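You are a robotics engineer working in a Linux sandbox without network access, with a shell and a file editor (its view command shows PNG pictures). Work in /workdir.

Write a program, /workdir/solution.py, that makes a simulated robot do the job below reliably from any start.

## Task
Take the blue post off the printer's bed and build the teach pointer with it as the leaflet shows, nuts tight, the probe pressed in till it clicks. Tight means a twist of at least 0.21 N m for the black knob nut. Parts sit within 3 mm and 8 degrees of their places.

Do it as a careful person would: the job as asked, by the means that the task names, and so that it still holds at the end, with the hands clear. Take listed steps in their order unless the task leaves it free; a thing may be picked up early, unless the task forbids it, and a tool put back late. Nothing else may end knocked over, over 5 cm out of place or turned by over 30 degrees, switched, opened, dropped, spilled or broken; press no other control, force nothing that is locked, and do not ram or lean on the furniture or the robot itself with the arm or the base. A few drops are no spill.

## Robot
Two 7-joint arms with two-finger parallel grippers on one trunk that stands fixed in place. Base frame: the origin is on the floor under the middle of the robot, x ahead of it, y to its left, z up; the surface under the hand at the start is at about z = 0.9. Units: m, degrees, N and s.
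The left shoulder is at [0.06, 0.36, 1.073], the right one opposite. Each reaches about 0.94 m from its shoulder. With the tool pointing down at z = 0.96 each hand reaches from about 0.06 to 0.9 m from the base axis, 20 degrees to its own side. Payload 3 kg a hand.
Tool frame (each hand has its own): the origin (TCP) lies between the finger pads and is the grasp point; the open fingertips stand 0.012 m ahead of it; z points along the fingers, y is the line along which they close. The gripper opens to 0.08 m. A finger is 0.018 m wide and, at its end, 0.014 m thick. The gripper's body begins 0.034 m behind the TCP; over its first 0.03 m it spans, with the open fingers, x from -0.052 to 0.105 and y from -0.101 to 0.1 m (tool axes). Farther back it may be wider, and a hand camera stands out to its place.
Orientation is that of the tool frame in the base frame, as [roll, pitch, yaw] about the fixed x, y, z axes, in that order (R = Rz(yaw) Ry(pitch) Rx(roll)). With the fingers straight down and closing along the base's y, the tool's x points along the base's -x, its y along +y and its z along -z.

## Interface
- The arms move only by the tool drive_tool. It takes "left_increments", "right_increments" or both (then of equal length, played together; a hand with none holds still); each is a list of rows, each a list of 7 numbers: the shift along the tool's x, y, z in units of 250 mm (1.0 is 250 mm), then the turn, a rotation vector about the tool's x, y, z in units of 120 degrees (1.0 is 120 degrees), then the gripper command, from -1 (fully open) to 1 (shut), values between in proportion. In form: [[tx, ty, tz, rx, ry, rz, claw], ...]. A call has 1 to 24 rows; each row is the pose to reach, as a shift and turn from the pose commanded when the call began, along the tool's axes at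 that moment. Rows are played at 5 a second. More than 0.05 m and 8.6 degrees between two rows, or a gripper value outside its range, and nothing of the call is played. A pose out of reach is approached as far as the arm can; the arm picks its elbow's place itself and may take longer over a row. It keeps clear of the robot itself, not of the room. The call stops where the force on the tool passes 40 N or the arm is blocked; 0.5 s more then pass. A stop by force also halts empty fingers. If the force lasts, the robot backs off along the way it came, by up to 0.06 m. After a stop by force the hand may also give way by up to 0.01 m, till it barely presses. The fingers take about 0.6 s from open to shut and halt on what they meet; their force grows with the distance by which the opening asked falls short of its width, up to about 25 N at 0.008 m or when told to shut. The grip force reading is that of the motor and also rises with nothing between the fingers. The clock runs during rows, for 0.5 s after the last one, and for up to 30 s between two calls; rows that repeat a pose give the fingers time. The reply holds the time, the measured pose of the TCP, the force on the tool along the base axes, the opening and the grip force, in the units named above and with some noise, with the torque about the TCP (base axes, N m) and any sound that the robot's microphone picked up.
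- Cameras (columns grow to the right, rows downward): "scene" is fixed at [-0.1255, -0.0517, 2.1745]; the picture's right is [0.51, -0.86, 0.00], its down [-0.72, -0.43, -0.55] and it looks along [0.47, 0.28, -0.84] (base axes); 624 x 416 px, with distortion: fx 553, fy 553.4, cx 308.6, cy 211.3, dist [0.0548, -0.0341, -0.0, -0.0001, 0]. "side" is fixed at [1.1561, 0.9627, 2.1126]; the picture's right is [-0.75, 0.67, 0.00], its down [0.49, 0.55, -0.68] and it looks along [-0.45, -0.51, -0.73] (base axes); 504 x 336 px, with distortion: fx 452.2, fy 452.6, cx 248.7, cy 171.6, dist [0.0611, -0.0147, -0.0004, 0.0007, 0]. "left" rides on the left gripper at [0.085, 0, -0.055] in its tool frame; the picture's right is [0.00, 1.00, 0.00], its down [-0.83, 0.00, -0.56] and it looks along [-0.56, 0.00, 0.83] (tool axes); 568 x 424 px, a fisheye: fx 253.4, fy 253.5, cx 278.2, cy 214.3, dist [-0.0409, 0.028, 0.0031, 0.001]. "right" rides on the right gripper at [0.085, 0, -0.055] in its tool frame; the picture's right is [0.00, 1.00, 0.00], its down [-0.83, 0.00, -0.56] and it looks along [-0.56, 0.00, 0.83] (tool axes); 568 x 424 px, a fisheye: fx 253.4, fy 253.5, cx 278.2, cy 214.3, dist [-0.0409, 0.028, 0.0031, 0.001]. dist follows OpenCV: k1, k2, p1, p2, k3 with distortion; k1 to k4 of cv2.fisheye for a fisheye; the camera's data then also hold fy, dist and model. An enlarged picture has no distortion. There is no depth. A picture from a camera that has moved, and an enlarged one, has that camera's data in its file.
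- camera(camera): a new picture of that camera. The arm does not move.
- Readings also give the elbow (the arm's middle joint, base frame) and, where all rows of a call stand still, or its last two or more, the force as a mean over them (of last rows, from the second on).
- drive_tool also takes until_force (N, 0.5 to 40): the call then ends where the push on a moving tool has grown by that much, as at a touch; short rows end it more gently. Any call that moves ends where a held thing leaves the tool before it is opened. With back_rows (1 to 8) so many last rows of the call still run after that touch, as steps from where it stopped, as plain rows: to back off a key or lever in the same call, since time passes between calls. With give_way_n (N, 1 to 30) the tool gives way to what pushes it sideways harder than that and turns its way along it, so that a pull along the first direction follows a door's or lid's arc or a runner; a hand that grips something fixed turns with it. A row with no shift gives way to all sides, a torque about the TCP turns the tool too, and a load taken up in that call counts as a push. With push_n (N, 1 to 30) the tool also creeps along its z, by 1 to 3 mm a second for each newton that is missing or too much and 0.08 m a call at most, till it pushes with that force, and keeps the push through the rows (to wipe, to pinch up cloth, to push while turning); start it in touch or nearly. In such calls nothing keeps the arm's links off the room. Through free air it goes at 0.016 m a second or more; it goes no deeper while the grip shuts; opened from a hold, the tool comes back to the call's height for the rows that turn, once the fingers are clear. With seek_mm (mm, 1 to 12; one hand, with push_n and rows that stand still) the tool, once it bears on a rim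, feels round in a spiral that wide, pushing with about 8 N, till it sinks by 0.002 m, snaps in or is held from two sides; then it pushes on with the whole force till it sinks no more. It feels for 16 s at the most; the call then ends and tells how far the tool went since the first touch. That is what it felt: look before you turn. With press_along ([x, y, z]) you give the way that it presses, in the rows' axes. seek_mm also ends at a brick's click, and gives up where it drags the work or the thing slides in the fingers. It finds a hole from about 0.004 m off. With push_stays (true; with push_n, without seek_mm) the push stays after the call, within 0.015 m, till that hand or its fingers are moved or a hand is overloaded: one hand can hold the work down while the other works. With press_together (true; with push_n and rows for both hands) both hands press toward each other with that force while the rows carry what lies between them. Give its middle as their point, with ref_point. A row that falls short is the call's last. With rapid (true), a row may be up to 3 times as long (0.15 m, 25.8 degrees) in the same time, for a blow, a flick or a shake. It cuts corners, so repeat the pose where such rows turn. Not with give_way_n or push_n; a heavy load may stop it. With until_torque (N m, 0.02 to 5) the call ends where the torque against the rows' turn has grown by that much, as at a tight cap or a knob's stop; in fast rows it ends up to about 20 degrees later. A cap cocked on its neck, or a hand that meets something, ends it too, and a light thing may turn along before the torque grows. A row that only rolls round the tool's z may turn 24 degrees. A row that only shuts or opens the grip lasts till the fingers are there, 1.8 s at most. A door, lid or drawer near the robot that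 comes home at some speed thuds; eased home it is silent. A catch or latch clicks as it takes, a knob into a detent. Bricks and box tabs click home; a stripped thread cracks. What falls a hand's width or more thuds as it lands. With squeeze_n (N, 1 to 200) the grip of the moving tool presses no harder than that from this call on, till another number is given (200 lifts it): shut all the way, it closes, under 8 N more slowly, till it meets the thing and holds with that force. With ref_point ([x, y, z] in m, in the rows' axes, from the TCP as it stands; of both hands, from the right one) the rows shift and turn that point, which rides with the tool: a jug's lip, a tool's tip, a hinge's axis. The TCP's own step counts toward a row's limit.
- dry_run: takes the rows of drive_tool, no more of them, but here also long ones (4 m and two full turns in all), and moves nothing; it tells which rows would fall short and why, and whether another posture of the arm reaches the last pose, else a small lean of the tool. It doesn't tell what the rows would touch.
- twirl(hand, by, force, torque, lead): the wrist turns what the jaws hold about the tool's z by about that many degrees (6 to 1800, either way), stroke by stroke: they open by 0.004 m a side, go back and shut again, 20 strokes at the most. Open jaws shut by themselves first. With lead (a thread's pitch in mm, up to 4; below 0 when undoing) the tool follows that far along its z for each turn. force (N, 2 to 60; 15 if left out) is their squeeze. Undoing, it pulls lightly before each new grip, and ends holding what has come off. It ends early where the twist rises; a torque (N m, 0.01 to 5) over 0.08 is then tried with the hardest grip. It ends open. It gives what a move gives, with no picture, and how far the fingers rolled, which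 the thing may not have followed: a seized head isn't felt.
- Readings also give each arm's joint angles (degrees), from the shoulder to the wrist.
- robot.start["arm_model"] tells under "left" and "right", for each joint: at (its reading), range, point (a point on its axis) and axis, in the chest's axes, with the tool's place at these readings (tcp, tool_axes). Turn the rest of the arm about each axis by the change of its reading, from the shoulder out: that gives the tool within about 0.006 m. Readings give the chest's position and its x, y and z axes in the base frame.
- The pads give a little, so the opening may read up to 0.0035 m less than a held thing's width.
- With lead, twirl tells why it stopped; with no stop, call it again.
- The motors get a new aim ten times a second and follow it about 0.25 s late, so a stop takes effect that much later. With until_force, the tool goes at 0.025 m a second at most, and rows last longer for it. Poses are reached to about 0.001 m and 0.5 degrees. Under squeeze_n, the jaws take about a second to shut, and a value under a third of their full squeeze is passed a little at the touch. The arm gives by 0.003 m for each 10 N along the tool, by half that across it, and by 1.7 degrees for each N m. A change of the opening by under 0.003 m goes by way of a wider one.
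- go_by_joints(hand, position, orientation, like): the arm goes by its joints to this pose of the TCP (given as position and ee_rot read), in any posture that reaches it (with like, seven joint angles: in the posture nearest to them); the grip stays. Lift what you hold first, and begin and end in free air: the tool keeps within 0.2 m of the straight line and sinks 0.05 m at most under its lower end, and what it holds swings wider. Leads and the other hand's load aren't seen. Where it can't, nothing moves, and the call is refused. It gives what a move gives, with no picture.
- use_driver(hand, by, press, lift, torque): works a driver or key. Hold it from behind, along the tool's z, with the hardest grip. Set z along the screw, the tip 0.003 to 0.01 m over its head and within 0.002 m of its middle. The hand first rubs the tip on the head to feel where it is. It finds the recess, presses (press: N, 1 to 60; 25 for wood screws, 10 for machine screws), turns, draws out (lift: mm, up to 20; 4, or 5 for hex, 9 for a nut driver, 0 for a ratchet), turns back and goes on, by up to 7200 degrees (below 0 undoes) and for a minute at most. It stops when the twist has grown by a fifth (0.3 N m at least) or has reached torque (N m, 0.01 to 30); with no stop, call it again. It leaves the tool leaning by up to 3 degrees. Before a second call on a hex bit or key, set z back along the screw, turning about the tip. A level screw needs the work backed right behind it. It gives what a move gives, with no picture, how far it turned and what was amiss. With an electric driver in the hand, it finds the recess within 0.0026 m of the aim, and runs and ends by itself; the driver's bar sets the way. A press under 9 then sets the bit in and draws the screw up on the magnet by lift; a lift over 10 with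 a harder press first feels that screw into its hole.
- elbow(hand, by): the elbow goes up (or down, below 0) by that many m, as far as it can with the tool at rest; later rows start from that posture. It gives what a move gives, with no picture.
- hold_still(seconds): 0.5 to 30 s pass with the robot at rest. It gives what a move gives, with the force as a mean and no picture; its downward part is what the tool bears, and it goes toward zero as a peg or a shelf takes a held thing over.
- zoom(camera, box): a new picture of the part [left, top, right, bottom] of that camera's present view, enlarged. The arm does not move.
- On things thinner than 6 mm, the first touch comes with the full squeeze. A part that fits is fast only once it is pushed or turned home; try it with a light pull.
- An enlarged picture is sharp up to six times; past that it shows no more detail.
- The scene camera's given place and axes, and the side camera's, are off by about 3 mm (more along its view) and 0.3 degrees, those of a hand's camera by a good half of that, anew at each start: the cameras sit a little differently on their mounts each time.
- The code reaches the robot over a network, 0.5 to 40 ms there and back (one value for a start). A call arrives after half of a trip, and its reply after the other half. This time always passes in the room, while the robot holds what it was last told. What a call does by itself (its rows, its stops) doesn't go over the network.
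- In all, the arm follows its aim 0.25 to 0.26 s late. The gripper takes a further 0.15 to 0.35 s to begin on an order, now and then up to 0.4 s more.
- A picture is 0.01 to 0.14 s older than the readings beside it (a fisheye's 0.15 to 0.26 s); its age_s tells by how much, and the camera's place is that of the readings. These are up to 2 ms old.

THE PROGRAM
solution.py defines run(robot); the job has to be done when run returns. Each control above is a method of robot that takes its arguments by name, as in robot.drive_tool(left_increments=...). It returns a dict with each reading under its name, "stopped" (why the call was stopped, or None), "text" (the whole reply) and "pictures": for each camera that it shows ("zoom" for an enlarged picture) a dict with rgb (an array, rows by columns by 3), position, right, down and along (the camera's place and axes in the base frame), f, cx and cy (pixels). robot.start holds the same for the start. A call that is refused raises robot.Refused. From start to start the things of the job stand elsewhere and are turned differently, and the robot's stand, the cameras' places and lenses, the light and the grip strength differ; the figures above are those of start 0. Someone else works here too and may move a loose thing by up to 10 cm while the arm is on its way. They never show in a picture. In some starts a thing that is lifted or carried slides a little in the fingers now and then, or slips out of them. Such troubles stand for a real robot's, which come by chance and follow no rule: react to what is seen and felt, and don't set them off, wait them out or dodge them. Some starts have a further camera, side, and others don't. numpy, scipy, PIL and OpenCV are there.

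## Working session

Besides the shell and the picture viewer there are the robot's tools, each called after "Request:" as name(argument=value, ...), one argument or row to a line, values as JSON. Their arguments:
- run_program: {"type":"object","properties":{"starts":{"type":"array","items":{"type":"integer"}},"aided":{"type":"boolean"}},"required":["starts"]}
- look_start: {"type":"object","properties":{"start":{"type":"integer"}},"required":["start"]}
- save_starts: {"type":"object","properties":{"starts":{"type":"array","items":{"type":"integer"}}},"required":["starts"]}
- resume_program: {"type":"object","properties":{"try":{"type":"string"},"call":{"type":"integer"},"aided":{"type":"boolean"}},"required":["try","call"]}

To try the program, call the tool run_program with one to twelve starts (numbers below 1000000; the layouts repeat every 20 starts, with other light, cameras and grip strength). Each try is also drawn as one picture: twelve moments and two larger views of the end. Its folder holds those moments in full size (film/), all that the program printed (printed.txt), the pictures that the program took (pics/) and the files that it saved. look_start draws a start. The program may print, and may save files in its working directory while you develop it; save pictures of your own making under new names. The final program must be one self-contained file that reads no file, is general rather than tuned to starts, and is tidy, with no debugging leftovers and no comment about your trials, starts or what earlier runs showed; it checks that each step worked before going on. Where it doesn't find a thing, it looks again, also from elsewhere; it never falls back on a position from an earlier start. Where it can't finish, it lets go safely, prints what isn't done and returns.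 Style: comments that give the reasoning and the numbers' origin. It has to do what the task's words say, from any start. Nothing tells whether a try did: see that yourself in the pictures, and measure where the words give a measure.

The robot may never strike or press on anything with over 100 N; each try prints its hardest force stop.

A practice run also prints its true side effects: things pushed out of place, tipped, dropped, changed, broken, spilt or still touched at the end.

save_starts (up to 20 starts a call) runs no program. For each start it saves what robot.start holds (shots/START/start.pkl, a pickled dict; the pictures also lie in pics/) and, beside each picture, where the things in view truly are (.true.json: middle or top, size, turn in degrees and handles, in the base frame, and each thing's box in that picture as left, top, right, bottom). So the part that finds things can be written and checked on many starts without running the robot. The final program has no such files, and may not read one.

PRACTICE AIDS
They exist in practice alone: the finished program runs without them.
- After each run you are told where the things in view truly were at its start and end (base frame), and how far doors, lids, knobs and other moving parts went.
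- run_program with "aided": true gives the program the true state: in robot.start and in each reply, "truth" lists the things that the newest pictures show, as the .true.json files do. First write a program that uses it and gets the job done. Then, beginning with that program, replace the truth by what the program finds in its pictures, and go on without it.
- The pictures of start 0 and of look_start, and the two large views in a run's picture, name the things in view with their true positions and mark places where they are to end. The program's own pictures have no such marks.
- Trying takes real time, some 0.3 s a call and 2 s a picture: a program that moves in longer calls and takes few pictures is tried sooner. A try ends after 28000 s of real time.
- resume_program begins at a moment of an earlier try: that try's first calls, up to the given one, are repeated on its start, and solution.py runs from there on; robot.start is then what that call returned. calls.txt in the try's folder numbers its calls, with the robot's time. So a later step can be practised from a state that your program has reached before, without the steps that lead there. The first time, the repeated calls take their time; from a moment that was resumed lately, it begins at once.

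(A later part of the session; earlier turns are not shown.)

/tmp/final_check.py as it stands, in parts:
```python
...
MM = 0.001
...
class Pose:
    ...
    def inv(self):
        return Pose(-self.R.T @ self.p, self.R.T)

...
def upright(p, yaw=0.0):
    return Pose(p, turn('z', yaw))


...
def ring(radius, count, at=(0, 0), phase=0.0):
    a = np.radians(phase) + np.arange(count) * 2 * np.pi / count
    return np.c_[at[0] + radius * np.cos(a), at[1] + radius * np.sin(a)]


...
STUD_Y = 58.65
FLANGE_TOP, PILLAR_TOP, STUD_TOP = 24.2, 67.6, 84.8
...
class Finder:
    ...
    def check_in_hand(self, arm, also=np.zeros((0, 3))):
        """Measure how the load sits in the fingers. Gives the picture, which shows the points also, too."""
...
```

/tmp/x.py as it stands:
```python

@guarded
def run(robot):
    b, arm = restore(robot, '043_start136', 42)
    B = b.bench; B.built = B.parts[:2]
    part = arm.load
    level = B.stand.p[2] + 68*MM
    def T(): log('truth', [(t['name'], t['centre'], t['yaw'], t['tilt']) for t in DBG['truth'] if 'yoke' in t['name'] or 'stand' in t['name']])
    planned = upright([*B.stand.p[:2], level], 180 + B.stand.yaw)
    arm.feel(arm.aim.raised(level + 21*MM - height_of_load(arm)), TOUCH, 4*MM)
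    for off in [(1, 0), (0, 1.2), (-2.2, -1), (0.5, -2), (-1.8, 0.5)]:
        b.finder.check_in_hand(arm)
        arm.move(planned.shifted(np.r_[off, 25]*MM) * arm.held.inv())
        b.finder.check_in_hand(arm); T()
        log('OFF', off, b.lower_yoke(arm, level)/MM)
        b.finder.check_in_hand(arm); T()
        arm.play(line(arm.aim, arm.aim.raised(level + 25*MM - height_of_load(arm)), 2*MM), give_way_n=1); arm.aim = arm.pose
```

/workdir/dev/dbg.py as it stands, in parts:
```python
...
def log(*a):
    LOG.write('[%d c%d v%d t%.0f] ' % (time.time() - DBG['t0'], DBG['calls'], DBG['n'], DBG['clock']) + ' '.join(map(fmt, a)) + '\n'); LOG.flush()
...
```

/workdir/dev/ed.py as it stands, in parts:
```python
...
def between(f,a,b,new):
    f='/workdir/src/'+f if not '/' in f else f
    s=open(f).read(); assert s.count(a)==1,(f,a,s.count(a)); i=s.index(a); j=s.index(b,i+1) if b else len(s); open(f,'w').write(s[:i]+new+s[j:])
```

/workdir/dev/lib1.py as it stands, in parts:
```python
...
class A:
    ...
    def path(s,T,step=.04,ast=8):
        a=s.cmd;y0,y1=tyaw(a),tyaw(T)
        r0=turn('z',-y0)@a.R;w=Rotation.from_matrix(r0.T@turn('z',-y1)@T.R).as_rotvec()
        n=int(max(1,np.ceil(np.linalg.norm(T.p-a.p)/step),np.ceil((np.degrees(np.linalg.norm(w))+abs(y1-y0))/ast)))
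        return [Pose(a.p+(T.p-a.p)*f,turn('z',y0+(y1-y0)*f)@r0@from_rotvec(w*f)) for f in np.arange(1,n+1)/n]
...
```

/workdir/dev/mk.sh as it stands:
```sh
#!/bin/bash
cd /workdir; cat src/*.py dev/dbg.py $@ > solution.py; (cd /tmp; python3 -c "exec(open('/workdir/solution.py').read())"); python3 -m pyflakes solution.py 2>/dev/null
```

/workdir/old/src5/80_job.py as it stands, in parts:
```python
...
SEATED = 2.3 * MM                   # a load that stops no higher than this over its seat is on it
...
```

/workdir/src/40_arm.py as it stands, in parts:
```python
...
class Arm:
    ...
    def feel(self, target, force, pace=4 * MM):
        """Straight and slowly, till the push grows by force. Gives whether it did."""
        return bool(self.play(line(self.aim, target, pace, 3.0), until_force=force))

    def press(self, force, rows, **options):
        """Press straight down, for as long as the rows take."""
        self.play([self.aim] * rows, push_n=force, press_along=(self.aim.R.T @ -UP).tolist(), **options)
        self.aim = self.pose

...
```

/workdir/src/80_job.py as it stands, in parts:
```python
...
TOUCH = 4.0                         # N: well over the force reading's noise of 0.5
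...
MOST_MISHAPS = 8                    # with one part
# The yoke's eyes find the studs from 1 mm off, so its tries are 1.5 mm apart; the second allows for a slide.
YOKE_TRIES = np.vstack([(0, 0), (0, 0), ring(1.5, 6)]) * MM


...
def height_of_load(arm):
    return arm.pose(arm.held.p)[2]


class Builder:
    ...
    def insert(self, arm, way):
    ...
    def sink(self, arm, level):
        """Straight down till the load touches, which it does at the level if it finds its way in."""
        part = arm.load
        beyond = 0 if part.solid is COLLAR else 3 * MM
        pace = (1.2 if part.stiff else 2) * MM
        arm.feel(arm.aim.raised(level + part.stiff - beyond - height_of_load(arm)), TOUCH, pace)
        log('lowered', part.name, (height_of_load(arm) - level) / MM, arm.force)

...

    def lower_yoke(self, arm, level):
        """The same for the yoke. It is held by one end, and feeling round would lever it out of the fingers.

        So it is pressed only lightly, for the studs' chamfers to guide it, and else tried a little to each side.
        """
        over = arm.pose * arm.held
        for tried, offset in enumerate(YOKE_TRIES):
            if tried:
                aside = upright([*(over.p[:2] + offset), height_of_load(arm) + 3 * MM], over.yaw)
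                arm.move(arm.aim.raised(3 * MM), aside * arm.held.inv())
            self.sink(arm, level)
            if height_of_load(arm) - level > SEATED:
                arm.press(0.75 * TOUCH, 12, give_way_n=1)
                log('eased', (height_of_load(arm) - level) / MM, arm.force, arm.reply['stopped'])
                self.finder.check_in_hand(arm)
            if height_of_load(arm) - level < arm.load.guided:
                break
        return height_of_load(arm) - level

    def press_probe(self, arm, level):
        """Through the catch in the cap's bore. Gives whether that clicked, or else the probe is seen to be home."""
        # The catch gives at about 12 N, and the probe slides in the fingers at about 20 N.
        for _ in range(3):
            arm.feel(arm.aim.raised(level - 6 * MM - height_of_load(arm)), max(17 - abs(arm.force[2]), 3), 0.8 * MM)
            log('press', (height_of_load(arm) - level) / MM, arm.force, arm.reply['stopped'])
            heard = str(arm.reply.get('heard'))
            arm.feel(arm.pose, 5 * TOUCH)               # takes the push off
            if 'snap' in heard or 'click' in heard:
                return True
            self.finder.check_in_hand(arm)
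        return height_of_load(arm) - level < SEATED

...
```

```bash
cd /workdir && python - <<'EOF'
import sys; sys.path.insert(0,'dev'); from ed import *
f='src/80_job.py'
between(f, "    def lower_yoke(self, arm, level):", "    def press_probe(", '''    def lower_yoke(self, arm, level):
        """The same for the yoke. It is held by one end, and feeling round would lever it out of the fingers.

        So it is pressed only lightly, for the studs' chamfers to guide it, and else tried a little to each side.
        """
        yoke, over = arm.load, arm.pose * arm.held
        for offset in YOKE_TRIES:
            self.sink(arm, level)
            if height_of_load(arm) - level > SEATED:
                arm.press(0.75 * TOUCH, 12, give_way_n=1)
                log('eased', (height_of_load(arm) - level) / MM, arm.force, arm.reply['stopped'])
                self.finder.check_in_hand(arm)
            now = arm.pose * arm.held
            gap = now(np.array([(0, -STUD_Y, 0), (0, STUD_Y, 0)]) * MM)[:, 2].max() - level     # of the higher eye
            log('eye', gap / MM)
            if gap < yoke.guided:
                break
            clear = level + (STUD_TOP - PILLAR_TOP + 3) * MM
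            for place, yaw in ((now.p[:2], now.yaw), (over.p[:2] + offset, over.yaw)):
                arm.feel(upright([*place, clear], yaw) * arm.held.inv(), 2 * TOUCH, 2 * MM)
        return gap

''')
sub(f, "# The yoke's eyes find the studs from 1 mm off, so its tries are 1.5 mm apart; the second allows for a slide.\nYOKE_TRIES = np.vstack([(0, 0), (0, 0), ring(1.5, 6)]) * MM\n",
 "# The yoke's eyes find the studs from 1 mm off, so further tries are 1.5 mm apart; the first allows for a slide.\nYOKE_TRIES = np.vstack([(0, 0), ring(1.5, 6), (0, 0)]) * MM\n")
EOF
sed -i 's/for off in \[.*\]:/for off in [(1, 0), (1.4, -0.5), (0.5, -2)]:/' /tmp/x.py
cat dev/res.py /tmp/x.py > /tmp/xx.py; sh dev/mk.sh /tmp/xx.py
```

```text
(no output)
```

Request:
resume_program(
  try="043_start136",
  call=205,
  aided=true,
)

```text
start 136: the program ran to its end; ended at 431 s after 56 calls; force stops 0; side effects: tp yoke is still touched; picture: runs/050_start136/film.png
truly, at the start (base frame, m): blue printed part middle [0.696, 0.087, 1.058], turned -90.0 degrees; pin adapter middle [0.29, 0.304, 0.915], turned 28.0 degrees; clamp yoke middle [0.385, 0.24, 0.919], turned -90.0 degrees; grip collar middle [0.296, -0.247, 0.926], turned -9.0 degrees; nose cap middle [0.281, 0.22, 0.923], turned 21.0 degrees; tip guard middle [0.457, -0.027, 0.923], turned -31.0 degrees; black knob nut middle [0.445, -0.188, 0.911], turned -161.0 degrees; black knob nut middle [0.252, -0.144, 0.913], turned -18.0 degrees; steel probe middle [0.38, -0.125, 0.93], turned -90.0 degrees; stop key middle [0.604, -0.193, 1.061], slid to -0.0 (shut 0.0, open 0.003); feed key middle [0.604, -0.193, 1.03], slid to -0.0 (shut 0.0, open 0.003); print key middle [0.604, -0.157, 1.061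], slid to -0.0 (shut 0.0, open 0.003); home key middle [0.604, -0.193, 0.999], slid to -0.0 (shut 0.0, open 0.003); bench scale tare button middle [0.649, -0.405, 0.919], slid to -0.0 (shut 0.0, open 0.002); bench scale middle [0.735, -0.35, 0.909], turned -90.0 degrees; heat key middle [0.604, -0.157, 1.03], slid to -0.0 (shut 0.0, open 0.003)
truly, at the end (base frame, m): blue printed part middle [0.35, 0.08, 1.011], turned 150.0 degrees; pin adapter middle [0.35, 0.08, 0.941], turned -90.0 degrees; clamp yoke middle [0.35, 0.079, 1.002], turned 90.0 degrees; grip collar middle [0.296, -0.247, 0.926], turned -9.0 degrees; nose cap middle [0.281, 0.22, 0.923], turned 21.0 degrees; tip guard middle [0.457, -0.027, 0.923], turned -31.0 degrees; black knob nut middle [0.445, -0.188, 0.911], turned -161.0 degrees; black knob nut middle [0.252, -0.144, 0.913], turned -18.0 degrees; steel probe middle [0.38, -0.125, 0.93], turned -90.0 degrees; flange stand middle [0.35, 0.08, 0.946], turned -90.0 degrees; pointer kit tray middle [0.34, 0.08, 0.907], turned -90.0 degrees; hex key middle [0.5, 0.19, 0.902], turned -78.0 degrees; pliers middle [0.523, -0.04, 0.908], turned 82.0 degrees; printed test cube middle [0.535, 0.36, 0.91], turned 21.0 degrees; print bed middle [0.695, 0.085, 0.98], slid to 0.17 (shut 0.0, open 0.17); printed gear middle [0.5, 0.45, 0.908], turned -90.0 degrees
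truly, parts that move: stop key slides from 0 (shut) to 3 (open) mm: -0 at the start, -0 to -0 on the way, -0 at the end; feed key slides from 0 (shut) to 3 (open) mm: -0 at the start, -0 to -0 on the way, -0 at the end; print key slides from 0 (shut) to 3 (open) mm: -0 at the start, -0 to -0 on the way, -0 at the end; home key slides from 0 (shut) to 3 (open) mm: -0 at the start, -0 to -0 on the way, -0 at the end; bench scale tare button slides from 0 (shut) to 2 (open) mm: -0 at the start, -0 to -0 on the way, -0 at the end; heat key slides from 0 (shut) to 3 (open) mm: -0 at the start, -0 to -0 on the way, -0 at the end; print bed slides from 0 (shut) to 170 (open) mm: 170 at the start, 170 to 170 on the way, 170 at the end; head cable chain slides from 0 (shut) to 55 (open) mm: 0 at the start, 0 to 0 on the way, 0 at the end
```

```bash
cd /workdir && cut -c1-200 runs/050_start136/log.txt | grep -v "in hand"
```

```text
[21 c7 v2 t360] truth [('clamp yoke', [0.351, 0.081, 1.002], 91.0, 0), ('flange stand', [0.35, 0.08, 0.946], -90.0, 0)]
[24 c8 v2 t362] lowered yoke 15.912 [-0.3 -0.1 -1.4]
[30 c9 v2 t365] eased 4.828 [0.  0.4 0.1] None
[34 c11 v3 t366] eye 16.604
[42 c14 v3 t372] lowered yoke 9.655 [-1.1  0.4 -0.8]
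[47 c15 v3 t375] eased 0.669 [-0.9  0.9  2.5] None
[51 c17 v4 t376] eye 0.816
[51 c17 v4 t376] OFF (1, 0) 0.816
[56 c19 v5 t378] truth [('clamp yoke', [0.351, 0.08, 0.977], 90.0, 0), ('flange stand', [0.35, 0.08, 0.946], -90.0, 0)]
[68 c25 v7 t386] truth [('clamp yoke', [0.351, 0.08, 1.002], 90.0, 0), ('flange stand', [0.35, 0.08, 0.946], -90.0, 0)]
[73 c26 v7 t390] lowered yoke 0.617 [ 0.4 -0.2 -0.5]
[73 c26 v7 t390] eye 0.728
[73 c26 v7 t390] OFF (1.4, -0.5) 0.728
[78 c28 v8 t391] truth [('clamp yoke', [0.351, 0.08, 0.977], 90.0, 0), ('flange stand', [0.35, 0.08, 0.946], -90.0, 0)]
[90 c34 v10 t398] truth [('clamp yoke', [0.349, 0.078, 1.001], 90.0, 0), ('flange stand', [0.35, 0.08, 0.946], -90.0, 0)]
[94 c35 v10 t401] lowered yoke 16.800 [ 0.6 -0.4  0.9]
[98 c36 v10 t404] eased 16.917 [1.9 0.8 2.4] None
[102 c38 v11 t405] eye 17.168
[108 c41 v11 t409] lowered yoke 16.796 [-0.1  0.2  0.1]
[113 c42 v11 t412] eased 16.914 [-0.2 -0.1  3. ] None
[118 c44 v12 t413] eye 17.181
[124 c47 v12 t416] lowered yoke 16.372 [-0.2 -0.2  0.1]
[130 c48 v12 t419] eased 16.488 [0.3 0.  2.2] None
[135 c50 v13 t420] eye 17.164
[145 c53 v13 t426] lowered yoke 0.605 [-0.2  0.1  0.6]
[145 c53 v13 t426] eye 0.779
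[145 c53 v13 t426] OFF (0.5, -2) 0.779
[150 c55 v14 t427] truth [('clamp yoke', [0.35, 0.079, 0.977], 90.0, 0), ('flange stand', [0.35, 0.08, 0.946], -90.0, 0)]
```

```bash
cd /workdir && python dev/final.py /tmp/final_check.py && sh dev/mk.sh && rm -rf old/src8 && cp -r src old/src8
```

```text
unused globals []
unused methods/attrs []
unused in edges {'eye'}
unused in edges {'eye'}
2332 lines; longest 120
```

Request:
run_program(
  starts=[143,144,145,146,149,150,153,154,156,148,141,152],
)

```text
start 143: the program ran to its end; ended at 1334 s after 627 calls; force stops 0; side effects: none; picture: runs/051_start143/film.png
truly, at the start (base frame, m): blue printed part middle [0.698, 0.121, 1.058], turned 91.0 degrees; pin adapter middle [0.3, 0.293, 0.915], turned 53.0 degrees; clamp yoke middle [0.385, 0.24, 0.919], turned -90.0 degrees; grip collar middle [0.379, -0.213, 0.926], turned 51.0 degrees; nose cap middle [0.307, 0.199, 0.923], turned 21.0 degrees; tip guard middle [0.408, -0.092, 0.927], turned -63.0 degrees; black knob nut middle [0.222, -0.045, 0.911], turned -102.0 degrees; black knob nut middle [0.272, 0.082, 0.913], turned 164.0 degrees; steel probe middle [0.38, -0.125, 0.93], turned -90.0 degrees; print key middle [0.604, -0.157, 1.061], slid to -0.0 (shut 0.0, open 0.003); stop key middle [0.604, -0.194, 1.061], slid to -0.0 (shut 0.0, open 0.003); heat key middle [0.604, -0.157, 1.03], slid to -0.0 (shut 0.0, open 0.003); feed key middle [0.604, -0.194, 1.03], slid to -0.0 (shut 0.0, open 0.003); bed key middle [0.604, -0.157, 0.999], slid to -0.0 (shut 0.0, open 0.003); head cable chain middle [0.71, 0.159, 1.22], slid to 0.0 (shut 0.0, open 0.055); home key middle [0.604, -0.194, 0.999], slid to -0.0 (shut 0.0, open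 0.003)
truly, at the end (base frame, m): blue printed part middle [0.348, 0.079, 1.011], turned -89.0 degrees; pin adapter middle [0.348, 0.08, 0.941], turned -89.0 degrees; clamp yoke middle [0.348, 0.079, 0.977], turned 90.0 degrees; grip collar middle [0.348, 0.08, 1.008], turned -158.0 degrees; nose cap middle [0.348, 0.08, 1.075], turned -8.0 degrees; tip guard middle [0.348, 0.079, 1.118], turned -32.0 degrees; black knob nut middle [0.347, 0.138, 0.992], turned 19.0 degrees; black knob nut middle [0.348, 0.022, 0.992], turned -119.0 degrees; steel probe middle [0.348, 0.08, 1.111], turned -45.0 degrees; pointer leaflet middle [0.328, 0.608, 1.033], turned -87.0 degrees; bed adhesive spray trigger middle [0.52, 0.819, 1.08], turned to -0.0 degrees (shut 0.0, open 20.0)
truly, parts that move: print key slides from 0 (shut) to 3 (open) mm: -0 at the start, -0 to -0 on the way, -0 at the end; stop key slides from 0 (shut) to 3 (open) mm: -0 at the start, -0 to -0 on the way, -0 at the end; heat key slides from 0 (shut) to 3 (open) mm: -0 at the start, -0 to -0 on the way, -0 at the end; feed key slides from 0 (shut) to 3 (open) mm: -0 at the start, -0 to -0 on the way, -0 at the end; bed key slides from 0 (shut) to 3 (open) mm: -0 at the start, -0 to -0 on the way, -0 at the end; head cable chain slides from 0 (shut) to 55 (open) mm: 0 at the start, 0 to 0 on the way, 0 at the end; home key slides from 0 (shut) to 3 (open) mm: -0 at the start, -0 to -0 on the way, -0 at the end; printer gantry slides from 0 (shut) to 168 (open) mm: 0.1 at the start, 0.1 to 0.1 on the way, 0.1 at the end
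A nut is tightened to 0.28 N m.
A nut is tightened to 0.32 N m.
The teach pointer is built.

start 144: the program ran to its end; ended at 1372 s after 636 calls; force stops 0; side effects: none; picture: runs/051_start144/film.png
truly, at the start (base frame, m): blue printed part middle [0.848, 0.067, 1.058], turned 113.0 degrees; pin adapter middle [0.5, 0.22, 0.915], turned -70.0 degrees; clamp yoke middle [0.585, 0.19, 0.919], turned -90.0 degrees; grip collar middle [0.614, -0.286, 0.926], turned 23.0 degrees; nose cap middle [0.665, 0.231, 0.919], turned -56.0 degrees; tip guard middle [0.661, -0.086, 0.923], turned -178.0 degrees; black knob nut middle [0.535, -0.142, 0.913], turned 68.0 degrees; black knob nut middle [0.649, 0.03, 0.911], turned 139.0 degrees; steel probe middle [0.58, -0.175, 0.93], turned -90.0 degrees; print key middle [0.795, -0.212, 1.061], slid to -0.0 (shut 0.0, open 0.003); stop key middle [0.796, -0.249, 1.061], slid to -0.0 (shut 0.0, open 0.003); heat key middle [0.795, -0.212, 1.03], slid to -0.0 (shut 0.0, open 0.003); feed key middle [0.796, -0.249, 1.03], slid to -0.0 (shut 0.0, open 0.003); bed key middle [0.795, -0.212, 0.999], slid to -0.0 (shut 0.0, open 0.003); home key middle [0.796, -0.249, 0.999], slid to -0.0 (shut 0.0, open 0.003); printer power switch middle [0.794, -0.212, 0.967], turned to 14.0 degrees (shut -14.0, open 14.0)
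truly, at the end (base frame, m): blue printed part middle [0.552, 0.028, 1.011], turned 27.0 degrees; pin adapter middle [0.552, 0.028, 0.941], turned -93.0 degrees; clamp yoke middle [0.552, 0.028, 0.977], turned -94.0 degrees; grip collar middle [0.552, 0.028, 1.008], turned 79.0 degrees; nose cap middle [0.552, 0.028, 1.075], turned -74.0 degrees; tip guard middle [0.552, 0.028, 1.118], turned 177.0 degrees; black knob nut middle [0.555, 0.086, 0.992], turned -145.0 degrees; black knob nut middle [0.548, -0.03, 0.992], turned -34.0 degrees; steel probe middle [0.552, 0.028, 1.111], turned -108.0 degrees; pointer leaflet middle [0.539, 0.561, 1.033], turned -93.0 degrees
truly, parts that move: print key slides from 0 (shut) to 3 (open) mm: -0 at the start, -0 to -0 on the way, -0 at the end; stop key slides from 0 (shut) to 3 (open) mm: -0 at the start, -0 to -0 on the way, -0 at the end; heat key slides from 0 (shut) to 3 (open) mm: -0 at the start, -0 to -0 on the way, -0 at the end; feed key slides from 0 (shut) to 3 (open) mm: -0 at the start, -0 to -0 on the way, -0 at the end; bed key slides from 0 (shut) to 3 (open) mm: -0 at the start, -0 to -0 on the way, -0 at the end; home key slides from 0 (shut) to 3 (open) mm: -0 at the start, -0 to -0 on the way, -0 at the end; printer power switch turns from -14 (shut) to 14 (open) degrees: 14 at the start, 14 to 14 on the way, 14 at the end; head cable chain slides from 0 (shut) to 55 (open) mm: 0 at the start, 0 to 0 on the way, 0 at the end
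A nut is tightened to 0.28 N m.
A nut is tightened to 0.28 N m.
The teach pointer is built.

start 145: the program ran to its end; ended at 1507 s after 734 calls; force stops 0; side effects: none; picture: runs/051_start145/film.png
truly, at the start (base frame, m): blue printed part middle [0.822, -0.008, 1.058], turned -37.0 degrees; pin adapter middle [0.424, 0.183, 0.915], turned 61.0 degrees; clamp yoke middle [0.535, 0.14, 0.919], turned -90.0 degrees; grip collar middle [0.53, -0.155, 0.93], turned -90.0 degrees; nose cap middle [0.425, 0.103, 0.923], turned -70.0 degrees; tip guard middle [0.405, -0.029, 0.927], turned 73.0 degrees; black knob nut middle [0.554, -0.334, 0.909], turned 143.0 degrees; black knob nut middle [0.612, -0.166, 0.909], turned -90.0 degrees; steel probe middle [0.53, -0.225, 0.93], turned -90.0 degrees; stop key middle [0.735, -0.294, 1.061], slid to -0.0 (shut 0.0, open 0.003); print key middle [0.736, -0.257, 1.061], slid to -0.0 (shut 0.0, open 0.003); feed key middle [0.735, -0.294, 1.03], slid to -0.0 (shut 0.0, open 0.003); heat key middle [0.736, -0.257, 1.03], slid to -0.0 (shut 0.0, open 0.003); home key middle [0.735, -0.294, 0.999], slid to -0.0 (shut 0.0, open 0.003); bed key middle [0.736, -0.257, 0.999], slid to -0.0 (shut 0.0, open 0.003); printer power switch middle [0.734, -0.257, 0.967], turned to 14.0 degrees (shut -14.0, open 14.0)
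truly, at the end (base frame, m): blue printed part middle [0.499, -0.019, 1.011], turned -96.0 degrees; pin adapter middle [0.499, -0.02, 0.941], turned -95.0 degrees; clamp yoke middle [0.499, -0.019, 0.977], turned -95.0 degrees; grip collar middle [0.499, -0.02, 1.008], turned -95.0 degrees; nose cap middle [0.499, -0.019, 1.075], turned -91.0 degrees; tip guard middle [0.499, -0.019, 1.118], turned 83.0 degrees; black knob nut middle [0.504, 0.038, 0.992], turned 105.0 degrees; black knob nut middle [0.494, -0.078, 0.992], turned -134.0 degrees; steel probe middle [0.499, -0.019, 1.111], turned -50.0 degrees; pointer leaflet middle [0.478, 0.499, 1.033], turned -92.0 degrees
truly, parts that move: stop key slides from 0 (shut) to 3 (open) mm: -0 at the start, -0 to -0 on the way, -0 at the end; print key slides from 0 (shut) to 3 (open) mm: -0 at the start, -0 to -0 on the way, -0 at the end; feed key slides from 0 (shut) to 3 (open) mm: -0 at the start, -0 to -0 on the way, -0 at the end; heat key slides from 0 (shut) to 3 (open) mm: -0 at the start, -0 to -0 on the way, -0 at the end; home key slides from 0 (shut) to 3 (open) mm: -0 at the start, -0 to -0 on the way, -0 at the end; bed key slides from 0 (shut) to 3 (open) mm: -0 at the start, -0 to -0 on the way, -0 at the end; printer power switch turns from -14 (shut) to 14 (open) degrees: 14 at the start, 14 to 14 on the way, 14 at the end; head cable chain slides from 0 (shut) to 55 (open) mm: 0 at the start, 0 to 0 on the way, 0 at the end
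Trouble: the knob nut is not where it was
A nut is tightened to 0.26 N m.
A nut is tightened to 0.24 N m.
The teach pointer is built.

start 146: the program ran to its end; ended at 1329 s after 603 calls; force stops 0; side effects: none; picture: runs/051_start146/film.png
truly, at the start (base frame, m): blue printed part middle [0.833, 0.064, 1.058], turned 143.0 degrees; pin adapter middle [0.387, 0.241, 0.915], turned -36.0 degrees; clamp yoke middle [0.485, 0.19, 0.919], turned -90.0 degrees; grip collar middle [0.42, -0.087, 0.93], turned 172.0 degrees; nose cap middle [0.57, 0.069, 0.919], turned -145.0 degrees; tip guard middle [0.522, -0.24, 0.923], turned -54.0 degrees; black knob nut middle [0.371, 0.082, 0.913], turned 110.0 degrees; black knob nut middle [0.416, -0.287, 0.909], turned 68.0 degrees; steel probe middle [0.48, -0.175, 0.93], turned -90.0 degrees; head cable chain middle [0.81, 0.109, 1.22], slid to 0.0 (shut 0.0, open 0.055); print key middle [0.704, -0.207, 1.061], slid to -0.0 (shut 0.0, open 0.003); stop key middle [0.704, -0.244, 1.061], slid to -0.0 (shut 0.0, open 0.003); heat key middle [0.704, -0.207, 1.03], slid to -0.0 (shut 0.0, open 0.003); printer gantry middle [0.858, 0.03, 1.219], slid to 0.0001 (shut 0.0, open 0.168); feed key middle [0.704, -0.244, 1.03], slid to -0.0 (shut 0.0, open 0.003); bed key middle [0.704, -0.207, 0.999], slid to -0.0 (shut 0.0, open 0.003)
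truly, at the end (base frame, m): blue printed part middle [0.451, 0.027, 1.011], turned 148.0 degrees; pin adapter middle [0.451, 0.027, 0.941], turned -92.0 degrees; clamp yoke middle [0.451, 0.028, 0.977], turned -92.0 degrees; grip collar middle [0.451, 0.028, 1.008], turned 171.0 degrees; nose cap middle [0.451, 0.028, 1.075], turned -177.0 degrees; tip guard middle [0.45, 0.028, 1.118], turned -56.0 degrees; black knob nut middle [0.449, -0.03, 0.992], turned -176.0 degrees; black knob nut middle [0.453, 0.086, 0.992], turned 10.0 degrees; steel probe middle [0.45, 0.027, 1.111], turned -62.0 degrees; pointer leaflet middle [0.422, 0.559, 1.033], turned -90.0 degrees
truly, parts that move: head cable chain slides from 0 (shut) to 55 (open) mm: 0 at the start, 0 to 0 on the way, 0 at the end; print key slides from 0 (shut) to 3 (open) mm: -0 at the start, -0 to -0 on the way, -0 at the end; stop key slides from 0 (shut) to 3 (open) mm: -0 at the start, -0 to -0 on the way, -0 at the end; heat key slides from 0 (shut) to 3 (open) mm: -0 at the start, -0 to -0 on the way, -0 at the end; printer gantry slides from 0 (shut) to 168 (open) mm: 0.1 at the start, 0.1 to 0.1 on the way, 0.1 at the end; feed key slides from 0 (shut) to 3 (open) mm: -0 at the start, -0 to -0 on the way, -0 at the end; bed key slides from 0 (shut) to 3 (open) mm: -0 at the start, -0 to -0 on the way, -0 at the end; laptop lid turns from 0 (shut) to 135 (open) degrees: 128.1 at the start, 128.1 to 128.1 on the way, 128.1 at the end
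Trouble: there is no room for the hand at the blue post
A nut is tightened to 0.25 N m.
A nut is tightened to 0.26 N m.
The teach pointer is built.

start 149: the simulator could not run this start; take another

start 150: the program ran to its end; ended at 1332 s after 626 calls; force stops 0; side effects: none; picture: runs/051_start150/film.png
truly, at the start (base frame, m): blue printed part middle [0.72, 0.048, 1.058], turned 43.0 degrees; pin adapter middle [0.35, 0.22, 0.915], turned -70.0 degrees; clamp yoke middle [0.435, 0.19, 0.919], turned -90.0 degrees; grip collar middle [0.403, -0.29, 0.926], turned 16.0 degrees; nose cap middle [0.345, 0.14, 0.923], turned -90.0 degrees; tip guard middle [0.264, -0.128, 0.923], turned 178.0 degrees; black knob nut middle [0.508, -0.129, 0.909], turned -170.0 degrees; black knob nut middle [0.392, -0.142, 0.913], turned 45.0 degrees; steel probe middle [0.43, -0.175, 0.93], turned -90.0 degrees; print key middle [0.672, -0.233, 1.061], slid to -0.0 (shut 0.0, open 0.003); stop key middle [0.672, -0.27, 1.061], slid to -0.0 (shut 0.0, open 0.003); heat key middle [0.672, -0.233, 1.03], slid to -0.0 (shut 0.0, open 0.003); feed key middle [0.672, -0.27, 1.03], slid to -0.0 (shut 0.0, open 0.003); bed key middle [0.672, -0.233, 0.999], slid to -0.0 (shut 0.0, open 0.003); home key middle [0.672, -0.27, 0.999], slid to -0.0 (shut 0.0, open 0.003); printer power switch middle [0.67, -0.234, 0.967], turned to 14.0 degrees (shut -14.0, open 14.0)
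truly, at the end (base frame, m): blue printed part middle [0.4, 0.027, 1.011], turned -92.0 degrees; pin adapter middle [0.4, 0.027, 0.941], turned -92.0 degrees; clamp yoke middle [0.4, 0.027, 0.977], turned -92.0 degrees; grip collar middle [0.4, 0.027, 1.008], turned 75.0 degrees; nose cap middle [0.399, 0.027, 1.075], turned -76.0 degrees; tip guard middle [0.398, 0.027, 1.118], turned 178.0 degrees; black knob nut middle [0.401, 0.086, 0.992], turned 114.0 degrees; black knob nut middle [0.398, -0.03, 0.992], turned 14.0 degrees; steel probe middle [0.399, 0.027, 1.111], turned -46.0 degrees; pointer leaflet middle [0.386, 0.55, 1.033], turned -89.0 degrees; bed adhesive spray trigger middle [0.57, 0.769, 1.08], turned to -0.0 degrees (shut 0.0, open 20.0)
truly, parts that move: print key slides from 0 (shut) to 3 (open) mm: -0 at the start, -0 to -0 on the way, -0 at the end; stop key slides from 0 (shut) to 3 (open) mm: -0 at the start, -0 to -0 on the way, -0 at the end; heat key slides from 0 (shut) to 3 (open) mm: -0 at the start, -0 to -0 on the way, -0 at the end; feed key slides from 0 (shut) to 3 (open) mm: -0 at the start, -0 to -0 on the way, -0 at the end; bed key slides from 0 (shut) to 3 (open) mm: -0 at the start, -0 to -0 on the way, -0 at the end; home key slides from 0 (shut) to 3 (open) mm: -0 at the start, -0 to -0 on the way, -0 at the end; printer power switch turns from -14 (shut) to 14 (open) degrees: 14 at the start, 14 to 14 on the way, 14 at the end; head cable chain slides from 0 (shut) to 55 (open) mm: 0 at the start, 0 to 0 on the way, 0 at the end
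A nut is tightened to 0.26 N m.
A nut is tightened to 0.28 N m.
The teach pointer is built.

start 153: the simulator could not run this start; take another

start 154: the program ran to its end; ended at 1372 s after 590 calls; force stops 0; side effects: none; picture: runs/051_start154/film.png
truly, at the start (base frame, m): blue printed part middle [0.799, 0.013, 1.058], turned 11.0 degrees; pin adapter middle [0.387, 0.242, 0.915], turned 102.0 degrees; clamp yoke middle [0.485, 0.19, 0.919], turned -90.0 degrees; grip collar middle [0.48, -0.105, 0.93], turned -90.0 degrees; nose cap middle [0.369, 0.089, 0.923], turned 89.0 degrees; tip guard middle [0.372, -0.013, 0.927], turned 159.0 degrees; black knob nut middle [0.428, -0.198, 0.913], turned -49.0 degrees; black knob nut middle [0.33, -0.172, 0.911], turned 69.0 degrees; steel probe middle [0.48, -0.175, 0.93], turned -90.0 degrees; stop key middle [0.704, -0.244, 1.061], slid to -0.0 (shut 0.0, open 0.003); print key middle [0.704, -0.207, 1.061], slid to -0.0 (shut 0.0, open 0.003); head cable chain middle [0.81, 0.109, 1.22], slid to 0.0 (shut 0.0, open 0.055); feed key middle [0.704, -0.244, 1.03], slid to -0.0 (shut 0.0, open 0.003); heat key middle [0.704, -0.207, 1.03], slid to -0.0 (shut 0.0, open 0.003); home key middle [0.704, -0.244, 0.999], slid to -0.0 (shut 0.0, open 0.003); bed key middle [0.704, -0.207, 0.999], slid to -0.0 (shut 0.0, open 0.003)
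truly, at the end (base frame, m): blue printed part middle [0.395, -0.134, 0.973], turned 135.0 degrees; pin adapter middle [0.406, 0.337, 0.914], turned 90.0 degrees; clamp yoke middle [0.485, 0.19, 0.919], turned -90.0 degrees; grip collar middle [0.48, -0.105, 0.93], turned -90.0 degrees; nose cap middle [0.369, 0.089, 0.923], turned 89.0 degrees; tip guard middle [0.372, -0.013, 0.927], turned 159.0 degrees; black knob nut middle [0.428, -0.198, 0.913], turned -49.0 degrees; black knob nut middle [0.33, -0.172, 0.911], turned 69.0 degrees; steel probe middle [0.48, -0.175, 0.93], turned -90.0 degrees; pointer leaflet middle [0.441, 0.53, 1.033], turned -87.0 degrees
truly, parts that move: stop key slides from 0 (shut) to 3 (open) mm: -0 at the start, -0 to -0 on the way, -0 at the end; print key slides from 0 (shut) to 3 (open) mm: -0 at the start, -0 to -0 on the way, -0 at the end; head cable chain slides from 0 (shut) to 55 (open) mm: 0 at the start, 0 to 0 on the way, 0 at the end; feed key slides from 0 (shut) to 3 (open) mm: -0 at the start, -0 to -0 on the way, -0 at the end; heat key slides from 0 (shut) to 3 (open) mm: -0 at the start, -0 to -0 on the way, -0 at the end; home key slides from 0 (shut) to 3 (open) mm: -0 at the start, -0 to -0 on the way, -0 at the end; bed key slides from 0 (shut) to 3 (open) mm: -0 at the start, -0 to -0 on the way, -0 at the end; printer gantry slides from 0 (shut) to 168 (open) mm: 0.1 at the start, 0.1 to 0.1 on the way, 0.1 at the end
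Trouble: the pin adapter slipped out of the fingers
Trouble: the pin adapter cannot be gripped where it is
Trouble: the pin adapter cannot be gripped where it is
Trouble: the pin adapter cannot be gripped where it is
Trouble: the pin adapter cannot be gripped where it is
Trouble: the pin adapter cannot be gripped where it is
Trouble: the pin adapter was not found
Trouble: the pin adapter cannot be gripped where it is
Not done: the pin adapter is not built in; the blue post is not built in; the yoke is not built in; the knob nut is not built in; the knob nut is not built in; the collar is not built in; the cap is not built in; the probe is not built in; the guard is not built in

start 156: the program ran to its end; ended at 1491 s after 719 calls; force stops 0; side effects: none; picture: runs/051_start156/film.png
truly, at the start (base frame, m): blue printed part middle [0.696, 0.087, 1.058], turned -90.0 degrees; pin adapter middle [0.29, 0.304, 0.915], turned 28.0 degrees; clamp yoke middle [0.385, 0.24, 0.919], turned -90.0 degrees; grip collar middle [0.296, -0.247, 0.926], turned -9.0 degrees; nose cap middle [0.281, 0.22, 0.923], turned 21.0 degrees; tip guard middle [0.457, -0.027, 0.923], turned -31.0 degrees; black knob nut middle [0.445, -0.188, 0.911], turned -161.0 degrees; black knob nut middle [0.252, -0.144, 0.913], turned -18.0 degrees; steel probe middle [0.38, -0.125, 0.93], turned -90.0 degrees; stop key middle [0.604, -0.193, 1.061], slid to -0.0 (shut 0.0, open 0.003); feed key middle [0.604, -0.193, 1.03], slid to -0.0 (shut 0.0, open 0.003); print key middle [0.604, -0.157, 1.061], slid to -0.0 (shut 0.0, open 0.003); home key middle [0.604, -0.193, 0.999], slid to -0.0 (shut 0.0, open 0.003); heat key middle [0.604, -0.157, 1.03], slid to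 -0.0 (shut 0.0, open 0.003); head cable chain middle [0.71, 0.159, 1.22], slid to 0.0 (shut 0.0, open 0.055); bed key middle [0.604, -0.157, 0.999], slid to -0.0 (shut 0.0, open 0.003)
truly, at the end (base frame, m): blue printed part middle [0.352, 0.08, 1.011], turned 150.0 degrees; pin adapter middle [0.352, 0.08, 0.941], turned -90.0 degrees; clamp yoke middle [0.352, 0.081, 0.977], turned 90.0 degrees; grip collar middle [0.352, 0.08, 1.008], turned 80.0 degrees; nose cap middle [0.352, 0.08, 1.075], turned -25.0 degrees; tip guard middle [0.352, 0.081, 1.118], turned -33.0 degrees; black knob nut middle [0.352, 0.023, 0.992], turned 16.0 degrees; black knob nut middle [0.353, 0.139, 0.992], turned -3.0 degrees; steel probe middle [0.352, 0.081, 1.111], turned -106.0 degrees; pointer leaflet middle [0.332, 0.587, 1.033], turned -90.0 degrees; bed adhesive spray trigger middle [0.52, 0.819, 1.08], turned to -0.0 degrees (shut 0.0, open 20.0)
truly, parts that move: stop key slides from 0 (shut) to 3 (open) mm: -0 at the start, -0 to -0 on the way, -0 at the end; feed key slides from 0 (shut) to 3 (open) mm: -0 at the start, -0 to -0 on the way, -0 at the end; print key slides from 0 (shut) to 3 (open) mm: -0 at the start, -0 to -0 on the way, -0 at the end; home key slides from 0 (shut) to 3 (open) mm: -0 at the start, -0 to -0 on the way, -0 at the end; heat key slides from 0 (shut) to 3 (open) mm: -0 at the start, -0 to -0 on the way, -0 at the end; head cable chain slides from 0 (shut) to 55 (open) mm: 0 at the start, 0 to 0 on the way, 0 at the end; bed key slides from 0 (shut) to 3 (open) mm: -0 at the start, -0 to -0 on the way, -0 at the end; printer gantry slides from 0 (shut) to 168 (open) mm: 0 at the start, 0 to 0.1 on the way, 0.1 at the end
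Trouble: the right arm refused: it found no way there; nothing moved
A nut is tightened to 0.33 N m.
A nut is tightened to 0.26 N m.
The teach pointer is built.

start 148: the program ran to its end; ended at 1475 s after 725 calls; force stops 0; side effects: none; picture: runs/051_start148/film.png
truly, at the start (base frame, m): blue printed part middle [0.866, 0.01, 1.058], turned -162.0 degrees; pin adapter middle [0.5, 0.22, 0.915], turned -70.0 degrees; clamp yoke middle [0.585, 0.19, 0.919], turned -90.0 degrees; grip collar middle [0.544, -0.121, 0.93], turned 100.0 degrees; nose cap middle [0.495, 0.14, 0.923], turned -90.0 degrees; tip guard middle [0.47, -0.019, 0.927], turned -61.0 degrees; black knob nut middle [0.665, -0.208, 0.909], turned -180.0 degrees; black knob nut middle [0.608, -0.263, 0.909], turned -13.0 degrees; steel probe middle [0.58, -0.175, 0.93], turned -90.0 degrees; stop key middle [0.804, -0.244, 1.061], slid to -0.0 (shut 0.0, open 0.003); print key middle [0.804, -0.207, 1.061], slid to -0.0 (shut 0.0, open 0.003); feed key middle [0.804, -0.244, 1.03], slid to -0.0 (shut 0.0, open 0.003); heat key middle [0.804, -0.207, 1.03], slid to -0.0 (shut 0.0, open 0.003); home key middle [0.804, -0.244, 0.999], slid to -0.0 (shut 0.0, open 0.003); bed key middle [0.804, -0.207, 0.999], slid to -0.0 (shut 0.0, open 0.003); printer power switch middle [0.802, -0.207, 0.967], turned to 14.0 degrees (shut -14.0, open 14.0)
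truly, at the end (base frame, m): blue printed part middle [0.555, 0.028, 1.011], turned 145.0 degrees; pin adapter middle [0.555, 0.028, 0.941], turned -96.0 degrees; clamp yoke middle [0.555, 0.028, 0.977], turned -95.0 degrees; grip collar middle [0.555, 0.028, 1.008], turned 124.0 degrees; nose cap middle [0.554, 0.028, 1.075], turned -80.0 degrees; tip guard middle [0.553, 0.028, 1.118], turned -52.0 degrees; black knob nut middle [0.56, 0.086, 0.992], turned 99.0 degrees; black knob nut middle [0.549, -0.029, 0.992], turned -38.0 degrees; steel probe middle [0.554, 0.028, 1.111], turned -51.0 degrees; pointer leaflet middle [0.55, 0.547, 1.033], turned -90.0 degrees
truly, parts that move: stop key slides from 0 (shut) to 3 (open) mm: -0 at the start, -0 to -0 on the way, -0 at the end; print key slides from 0 (shut) to 3 (open) mm: -0 at the start, -0 to -0 on the way, -0 at the end; feed key slides from 0 (shut) to 3 (open) mm: -0 at the start, -0 to -0 on the way, -0 at the end; heat key slides from 0 (shut) to 3 (open) mm: -0 at the start, -0 to -0 on the way, -0 at the end; home key slides from 0 (shut) to 3 (open) mm: -0 at the start, -0 to -0 on the way, -0 at the end; bed key slides from 0 (shut) to 3 (open) mm: -0 at the start, -0 to -0 on the way, -0 at the end; printer power switch turns from -14 (shut) to 14 (open) degrees: 14 at the start, 14 to 14 on the way, 14 at the end; print bed slides from 0 (shut) to 170 (open) mm: 170 at the start, 170 to 170 on the way, 170 at the end
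A nut is tightened to 0.25 N m.
A nut is tightened to 0.25 N m.
Trouble: the cap is not where it was
The teach pointer is built.

start 141: the simulator could not run this start; take another

start 152: the program ran to its end; ended at 1429 s after 665 calls; force stops 0; side effects: none; picture: runs/051_start152/film.png
truly, at the start (base frame, m): blue printed part middle [0.688, 0.087, 1.058], turned -76.0 degrees; pin adapter middle [0.28, 0.229, 0.915], turned 92.0 degrees; clamp yoke middle [0.385, 0.19, 0.919], turned -90.0 degrees; grip collar middle [0.299, -0.316, 0.926], turned -152.0 degrees; nose cap middle [0.295, 0.14, 0.923], turned -90.0 degrees; tip guard middle [0.422, -0.213, 0.927], turned -116.0 degrees; black knob nut middle [0.426, 0.064, 0.913], turned -11.0 degrees; black knob nut middle [0.222, -0.087, 0.911], turned 111.0 degrees; steel probe middle [0.38, -0.175, 0.93], turned -90.0 degrees; print key middle [0.604, -0.207, 1.061], slid to -0.0 (shut 0.0, open 0.003); stop key middle [0.604, -0.243, 1.061], slid to -0.0 (shut 0.0, open 0.003); heat key middle [0.604, -0.207, 1.03], slid to -0.0 (shut 0.0, open 0.003); feed key middle [0.604, -0.243, 1.03], slid to -0.0 (shut 0.0, open 0.003); head cable chain middle [0.71, 0.109, 1.22], slid to 0.0 (shut 0.0, open 0.055); bed key middle [0.604, -0.207, 0.999], slid to -0.0 (shut 0.0, open 0.003); laptop lid middle [0.677, 0.461, 1.026], turned to 128.1 degrees (shut 0.0, open 135.0)
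truly, at the end (base frame, m): blue printed part middle [0.347, 0.028, 1.011], turned 142.0 degrees; pin adapter middle [0.347, 0.028, 0.941], turned -98.0 degrees; clamp yoke middle [0.347, 0.028, 0.977], turned 82.0 degrees; grip collar middle [0.347, 0.028, 1.008], turned -160.0 degrees; nose cap middle [0.348, 0.028, 1.075], turned -83.0 degrees; tip guard middle [0.348, 0.028, 1.118], turned -93.0 degrees; black knob nut middle [0.355, 0.086, 0.992], turned -7.0 degrees; black knob nut middle [0.339, -0.029, 0.992], turned -15.0 degrees; steel probe middle [0.348, 0.028, 1.111], turned -113.0 degrees; pointer leaflet middle [0.347, 0.576, 1.033], turned -90.0 degrees; bed adhesive spray trigger middle [0.52, 0.769, 1.08], turned to -0.0 degrees (shut 0.0, open 20.0)
truly, parts that move: print key slides from 0 (shut) to 3 (open) mm: -0 at the start, -0 to -0 on the way, -0 at the end; stop key slides from 0 (shut) to 3 (open) mm: -0 at the start, -0 to -0 on the way, -0 at the end; heat key slides from 0 (shut) to 3 (open) mm: -0 at the start, -0 to -0 on the way, -0 at the end; feed key slides from 0 (shut) to 3 (open) mm: -0 at the start, -0 to -0 on the way, -0 at the end; head cable chain slides from 0 (shut) to 55 (open) mm: 0 at the start, 0 to 0 on the way, 0 at the end; bed key slides from 0 (shut) to 3 (open) mm: -0 at the start, -0 to -0 on the way, -0 at the end; laptop lid turns from 0 (shut) to 135 (open) degrees: 128.1 at the start, 128.1 to 128.1 on the way, 128.1 at the end; printer gantry slides from 0 (shut) to 168 (open) mm: 0.1 at the start, 0.1 to 0.1 on the way, 0.1 at the end
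A nut is tightened to 0.27 N m.
A nut is tightened to 0.29 N m.
The teach pointer is built.
```

```bash
cd /workdir; ls -d runs/051_*; for s in 149 153 141; do ls runs/051_start$s 2>/dev/null | head -5; tail -3 runs/051_start$s/log.txt 2>/dev/null | cut -c1-200; done; cut -c1-210 runs/051_start154/log.txt | sed -n 14,75p; free -m
```

```text
runs/051_start141
runs/051_start143
runs/051_start144
runs/051_start145
runs/051_start146
runs/051_start148
runs/051_start149
runs/051_start150
runs/051_start152
runs/051_start153
runs/051_start154
runs/051_start156
log.txt
pics
printed.txt
solution.py
v001.pkl
[193 c40 v15 t57] stock collar 0.536 (59.4 -134.2 0.0 y-0.0 t0.0)
[205 c40 v15 t57] stock probe 0.638 (30.7 -205.5 0.0 y0.4 t0.0)
[209 c40 v15 t57] stock knob nut 0.663 (57.0 -330.3 -4.0 y-0.0 t0.0)
log.txt
pics
printed.txt
solution.py
v001.pkl
[127 c39 v15 t51] stock cap 0.722 (120.6 28.1 -4.0 y0.0 t0.0)
[135 c39 v15 t51] stock guard 0.709 (76.2 -164.0 0.0 y-0.0 t0.0)
[142 c39 v15 t51] stock collar 0.560 (-24.3 -297.0 -4.0 y0.1 t0.0)
log.txt
pics
printed.txt
solution.py
v001.pkl
[97 c40 v15 t58] tray 0.403 0.583 (-10.0 -0.0 -4.0 y0.1 t0.0)
[108 c40 v15 t58] stock yoke 0.670 (34.9 159.8 7.7 y-0.1 t1.2)
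[130 c40 v15 t58] stock pin adapter 0.649 (-51.1 190.8 0.0 y20.5 t0.0)
[1142 c51 v19 t76] measured knob nut 0.714 (-119.4 -202.1 -4.4 y0.2 t7.5)
[1172 c58 v21 t90] measured collar 0.519 (29.8 -135.4 -0.2 y-0.0 t0.5)
[1196 c64 v23 t108] measured probe 0.849 (29.9 -205.0 -0.5 y-0.2 t0.3)
[1208 c68 v24 t116] respun -16.000
[1209 c68 v24 t116] bed (353.4 6.9 -4.0 y-0.2 t0.0) 0.739 (349.5 -18.2 84.4 y-16.0 t0.0)
[1219 c71 v25 t121] respun -19.000
[1219 c71 v25 t121] bed (353.5 7.1 -4.0 y-0.2 t0.0) 0.707 (349.0 -18.1 84.8 y-19.0 t0.0)
[1228 c71 v25 t121] pick blue post False r c4.8 (346 -18 201) yaw-3 lean57 q[64, 32, -43, 93, -38, 18, 70]
[1252 c77 v26 t144] hover blue post 0.764 (351.2 -17.3 84.7 y-19.0 t0.3) [ 2.13  0.77 -0.2 ]
[1273 c84 v27 t154] in hand blue post 0.708 (348.6 -17.1 98.5 y-18.8 t0.1) [-2.75 -0.64 -0.4   0.07  0.22  0.28]
[1273 c84 v27 t154] put blue post False r c2.3 (-56 -164 116) yaw120 lean57 q[12, -12, -1, 144, 54, 81, -134]
[1318 c92 v28 t176] in hand blue post 0.771 (-55.3 -164.9 25.5 y105.3 t0.4) [-0.01 -0.16  0.11 -0.27  0.34  0.17]
[1328 c94 v28 t183] set down True [0.07 0.61 0.12]
[1337 c96 v28 t188] pick pin adapter True r c1.7 (-60 223 25) yaw73 lean0 q[62, 31, 0, 89, 0, 60, -12]
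[1356 c103 v29 t204] hover pin adapter 0.863 (-63.3 212.0 0.0 y-167.7 t0.0) [0.14 0.69 0.  ]
[1373 c110 v30 t215] in hand pin adapter 0.835 (-63.8 211.8 13.8 y-167.9 t0.5) [ 0.37 -0.1  -0.14 -0.4   0.27 -0.24]
[1373 c110 v30 t215] put pin adapter True r c1.0 (-7 -12 51) yaw-119 lean-0 q[5, 7, 40, 128, -6, 46, -192]
[1377 c111 v30 t218]   ! drive_tool stopped in row 4 (right hand): the held thing left the tool; the commanded pose is now the measured one [] None
[1380 c112 v30 t220] PRINT Trouble: the pin adapter slipped out of the fingers
[1389 c115 v31 t226] seated pin adapter 0.000 (0.6 0.1 25.7 y-0.2 t0.0)
[1400 c118 v32 t233] seated pin adapter 0.000 (0.4 -0.3 25.6 y0.4 t0.2)
[1419 c125 v33 t246] seated pin adapter 0.000 (-0.4 -0.5 25.7 y-0.0 t0.1)
[1527 c154 v43 t310] measured pin adapter 0.707 (-45.2 281.0 3.7 y-177.7 t9.2)
[1666 c154 v43 t310] push pin adapter r c11.5 (-45 225 26) yaw90 lean35 q[19, 27, 42, 118, 12, 13, -48]
[1693 c161 v43 t354] pushed False [ 0.25 32.37  0.73] [-0.1  0.7  0.7]
[1715 c172 v45 t371] measured pin adapter 0.719 (-44.6 294.0 -1.4 y-178.7 t0.6)
[1805 c172 v45 t371] push pin adapter r c12.5 (-45 237 26) yaw90 lean35 q[20, 29, 41, 115, 8, 13, -44]
[1834 c180 v45 t418] pushed False [-0.06 32.88  0.63] [ 0.3 -0.1  0. ]
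[1856 c191 v47 t436] measured pin adapter 0.236 (-44.5 309.3 -2.4 y-179.9 t0.3)
[1952 c232 v65 t511] measured pin adapter 0.599 (-44.8 306.8 -0.8 y179.3 t0.1)
[2044 c232 v65 t511] PRINT Trouble: the pin adapter cannot be gripped where it is
[2094 c249 v73 t563] stock pin adapter 0 (-44.8 306.8 -0.8 y179.3 t0.1)
[2126 c259 v75 t595] measured pin adapter 0.232 (-44.1 306.9 -1.2 y-179.9 t0.8)
[2245 c300 v93 t679] measured pin adapter 0.620 (-44.7 307.3 -0.9 y-180.0 t0.1)
[2358 c300 v93 t679] PRINT Trouble: the pin adapter cannot be gripped where it is
[2391 c309 v95 t722] measured pin adapter 0.239 (-44.3 307.1 -1.1 y-179.8 t0.8)
[2488 c350 v113 t797] measured pin adapter 0.656 (-44.6 307.0 -0.9 y-179.9 t0.3)
[2598 c350 v113 t797] PRINT Trouble: the pin adapter cannot be gripped where it is
[2658 c367 v121 t849] stock pin adapter 0 (-44.6 307.0 -0.9 y-179.9 t0.3)
[2696 c377 v123 t879] measured pin adapter 0.232 (-44.2 306.8 -1.0 y-179.8 t0.9)
[2867 c418 v141 t962] measured pin adapter 0.644 (-44.7 307.0 -1.2 y-179.5 t0.5)
[2991 c418 v141 t962] PRINT Trouble: the pin adapter cannot be gripped where it is
[3048 c427 v143 t1006] measured pin adapter 0.241 (-44.4 307.1 -1.4 y-179.8 t0.7)
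[3150 c468 v161 t1082] measured pin adapter 0.640 (-44.6 307.0 -1.1 y179.9 t0.1)
[3262 c468 v161 t1082] PRINT Trouble: the pin adapter cannot be gripped where it is
[3330 c485 v169 t1135] stock pin adapter 0 (-44.6 307.0 -1.1 y179.9 t0.1)
[3368 c495 v171 t1161] measured pin adapter 0.250 (-44.2 307.2 -1.1 y-179.7 t0.7)
[3478 c528 v187 t1214] PRINT Trouble: the pin adapter was not found
[3499 c531 v188 t1232] seated pin adapter 0.000 (0.8 0.0 25.6 y-0.2 t0.0)
[3511 c534 v189 t1239] seated pin adapter 0.000 (0.6 -0.5 25.7 y-0.1 t0.1)
[3528 c541 v190 t1251] seated pin adapter 0.000 (-0.5 -0.2 25.8 y-0.2 t0.1)
[3623 c572 v200 t1308] measured pin adapter 0.622 (-44.5 306.8 -0.8 y-179.5 t0.5)
[3742 c572 v200 t1308] PRINT Trouble: the pin adapter cannot be gripped where it is
[3822 c589 v208 t1359] stock pin adapter 0 (-44.5 306.8 -0.8 y-179.5 t0.5)
[3838 c590 v208 t1372] PRINT Not done: the pin adapter is not built in; the blue post is not built in; the yoke is not built in; the knob nut is not built in; the knob nut is not built in; the collar is not bui
[3838 c590 v208 t1372] END
               total        used        free      shared  buff/cache   available
Mem:            3984         418        2792          13        1013        3566
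Swap:              0           0           0
```

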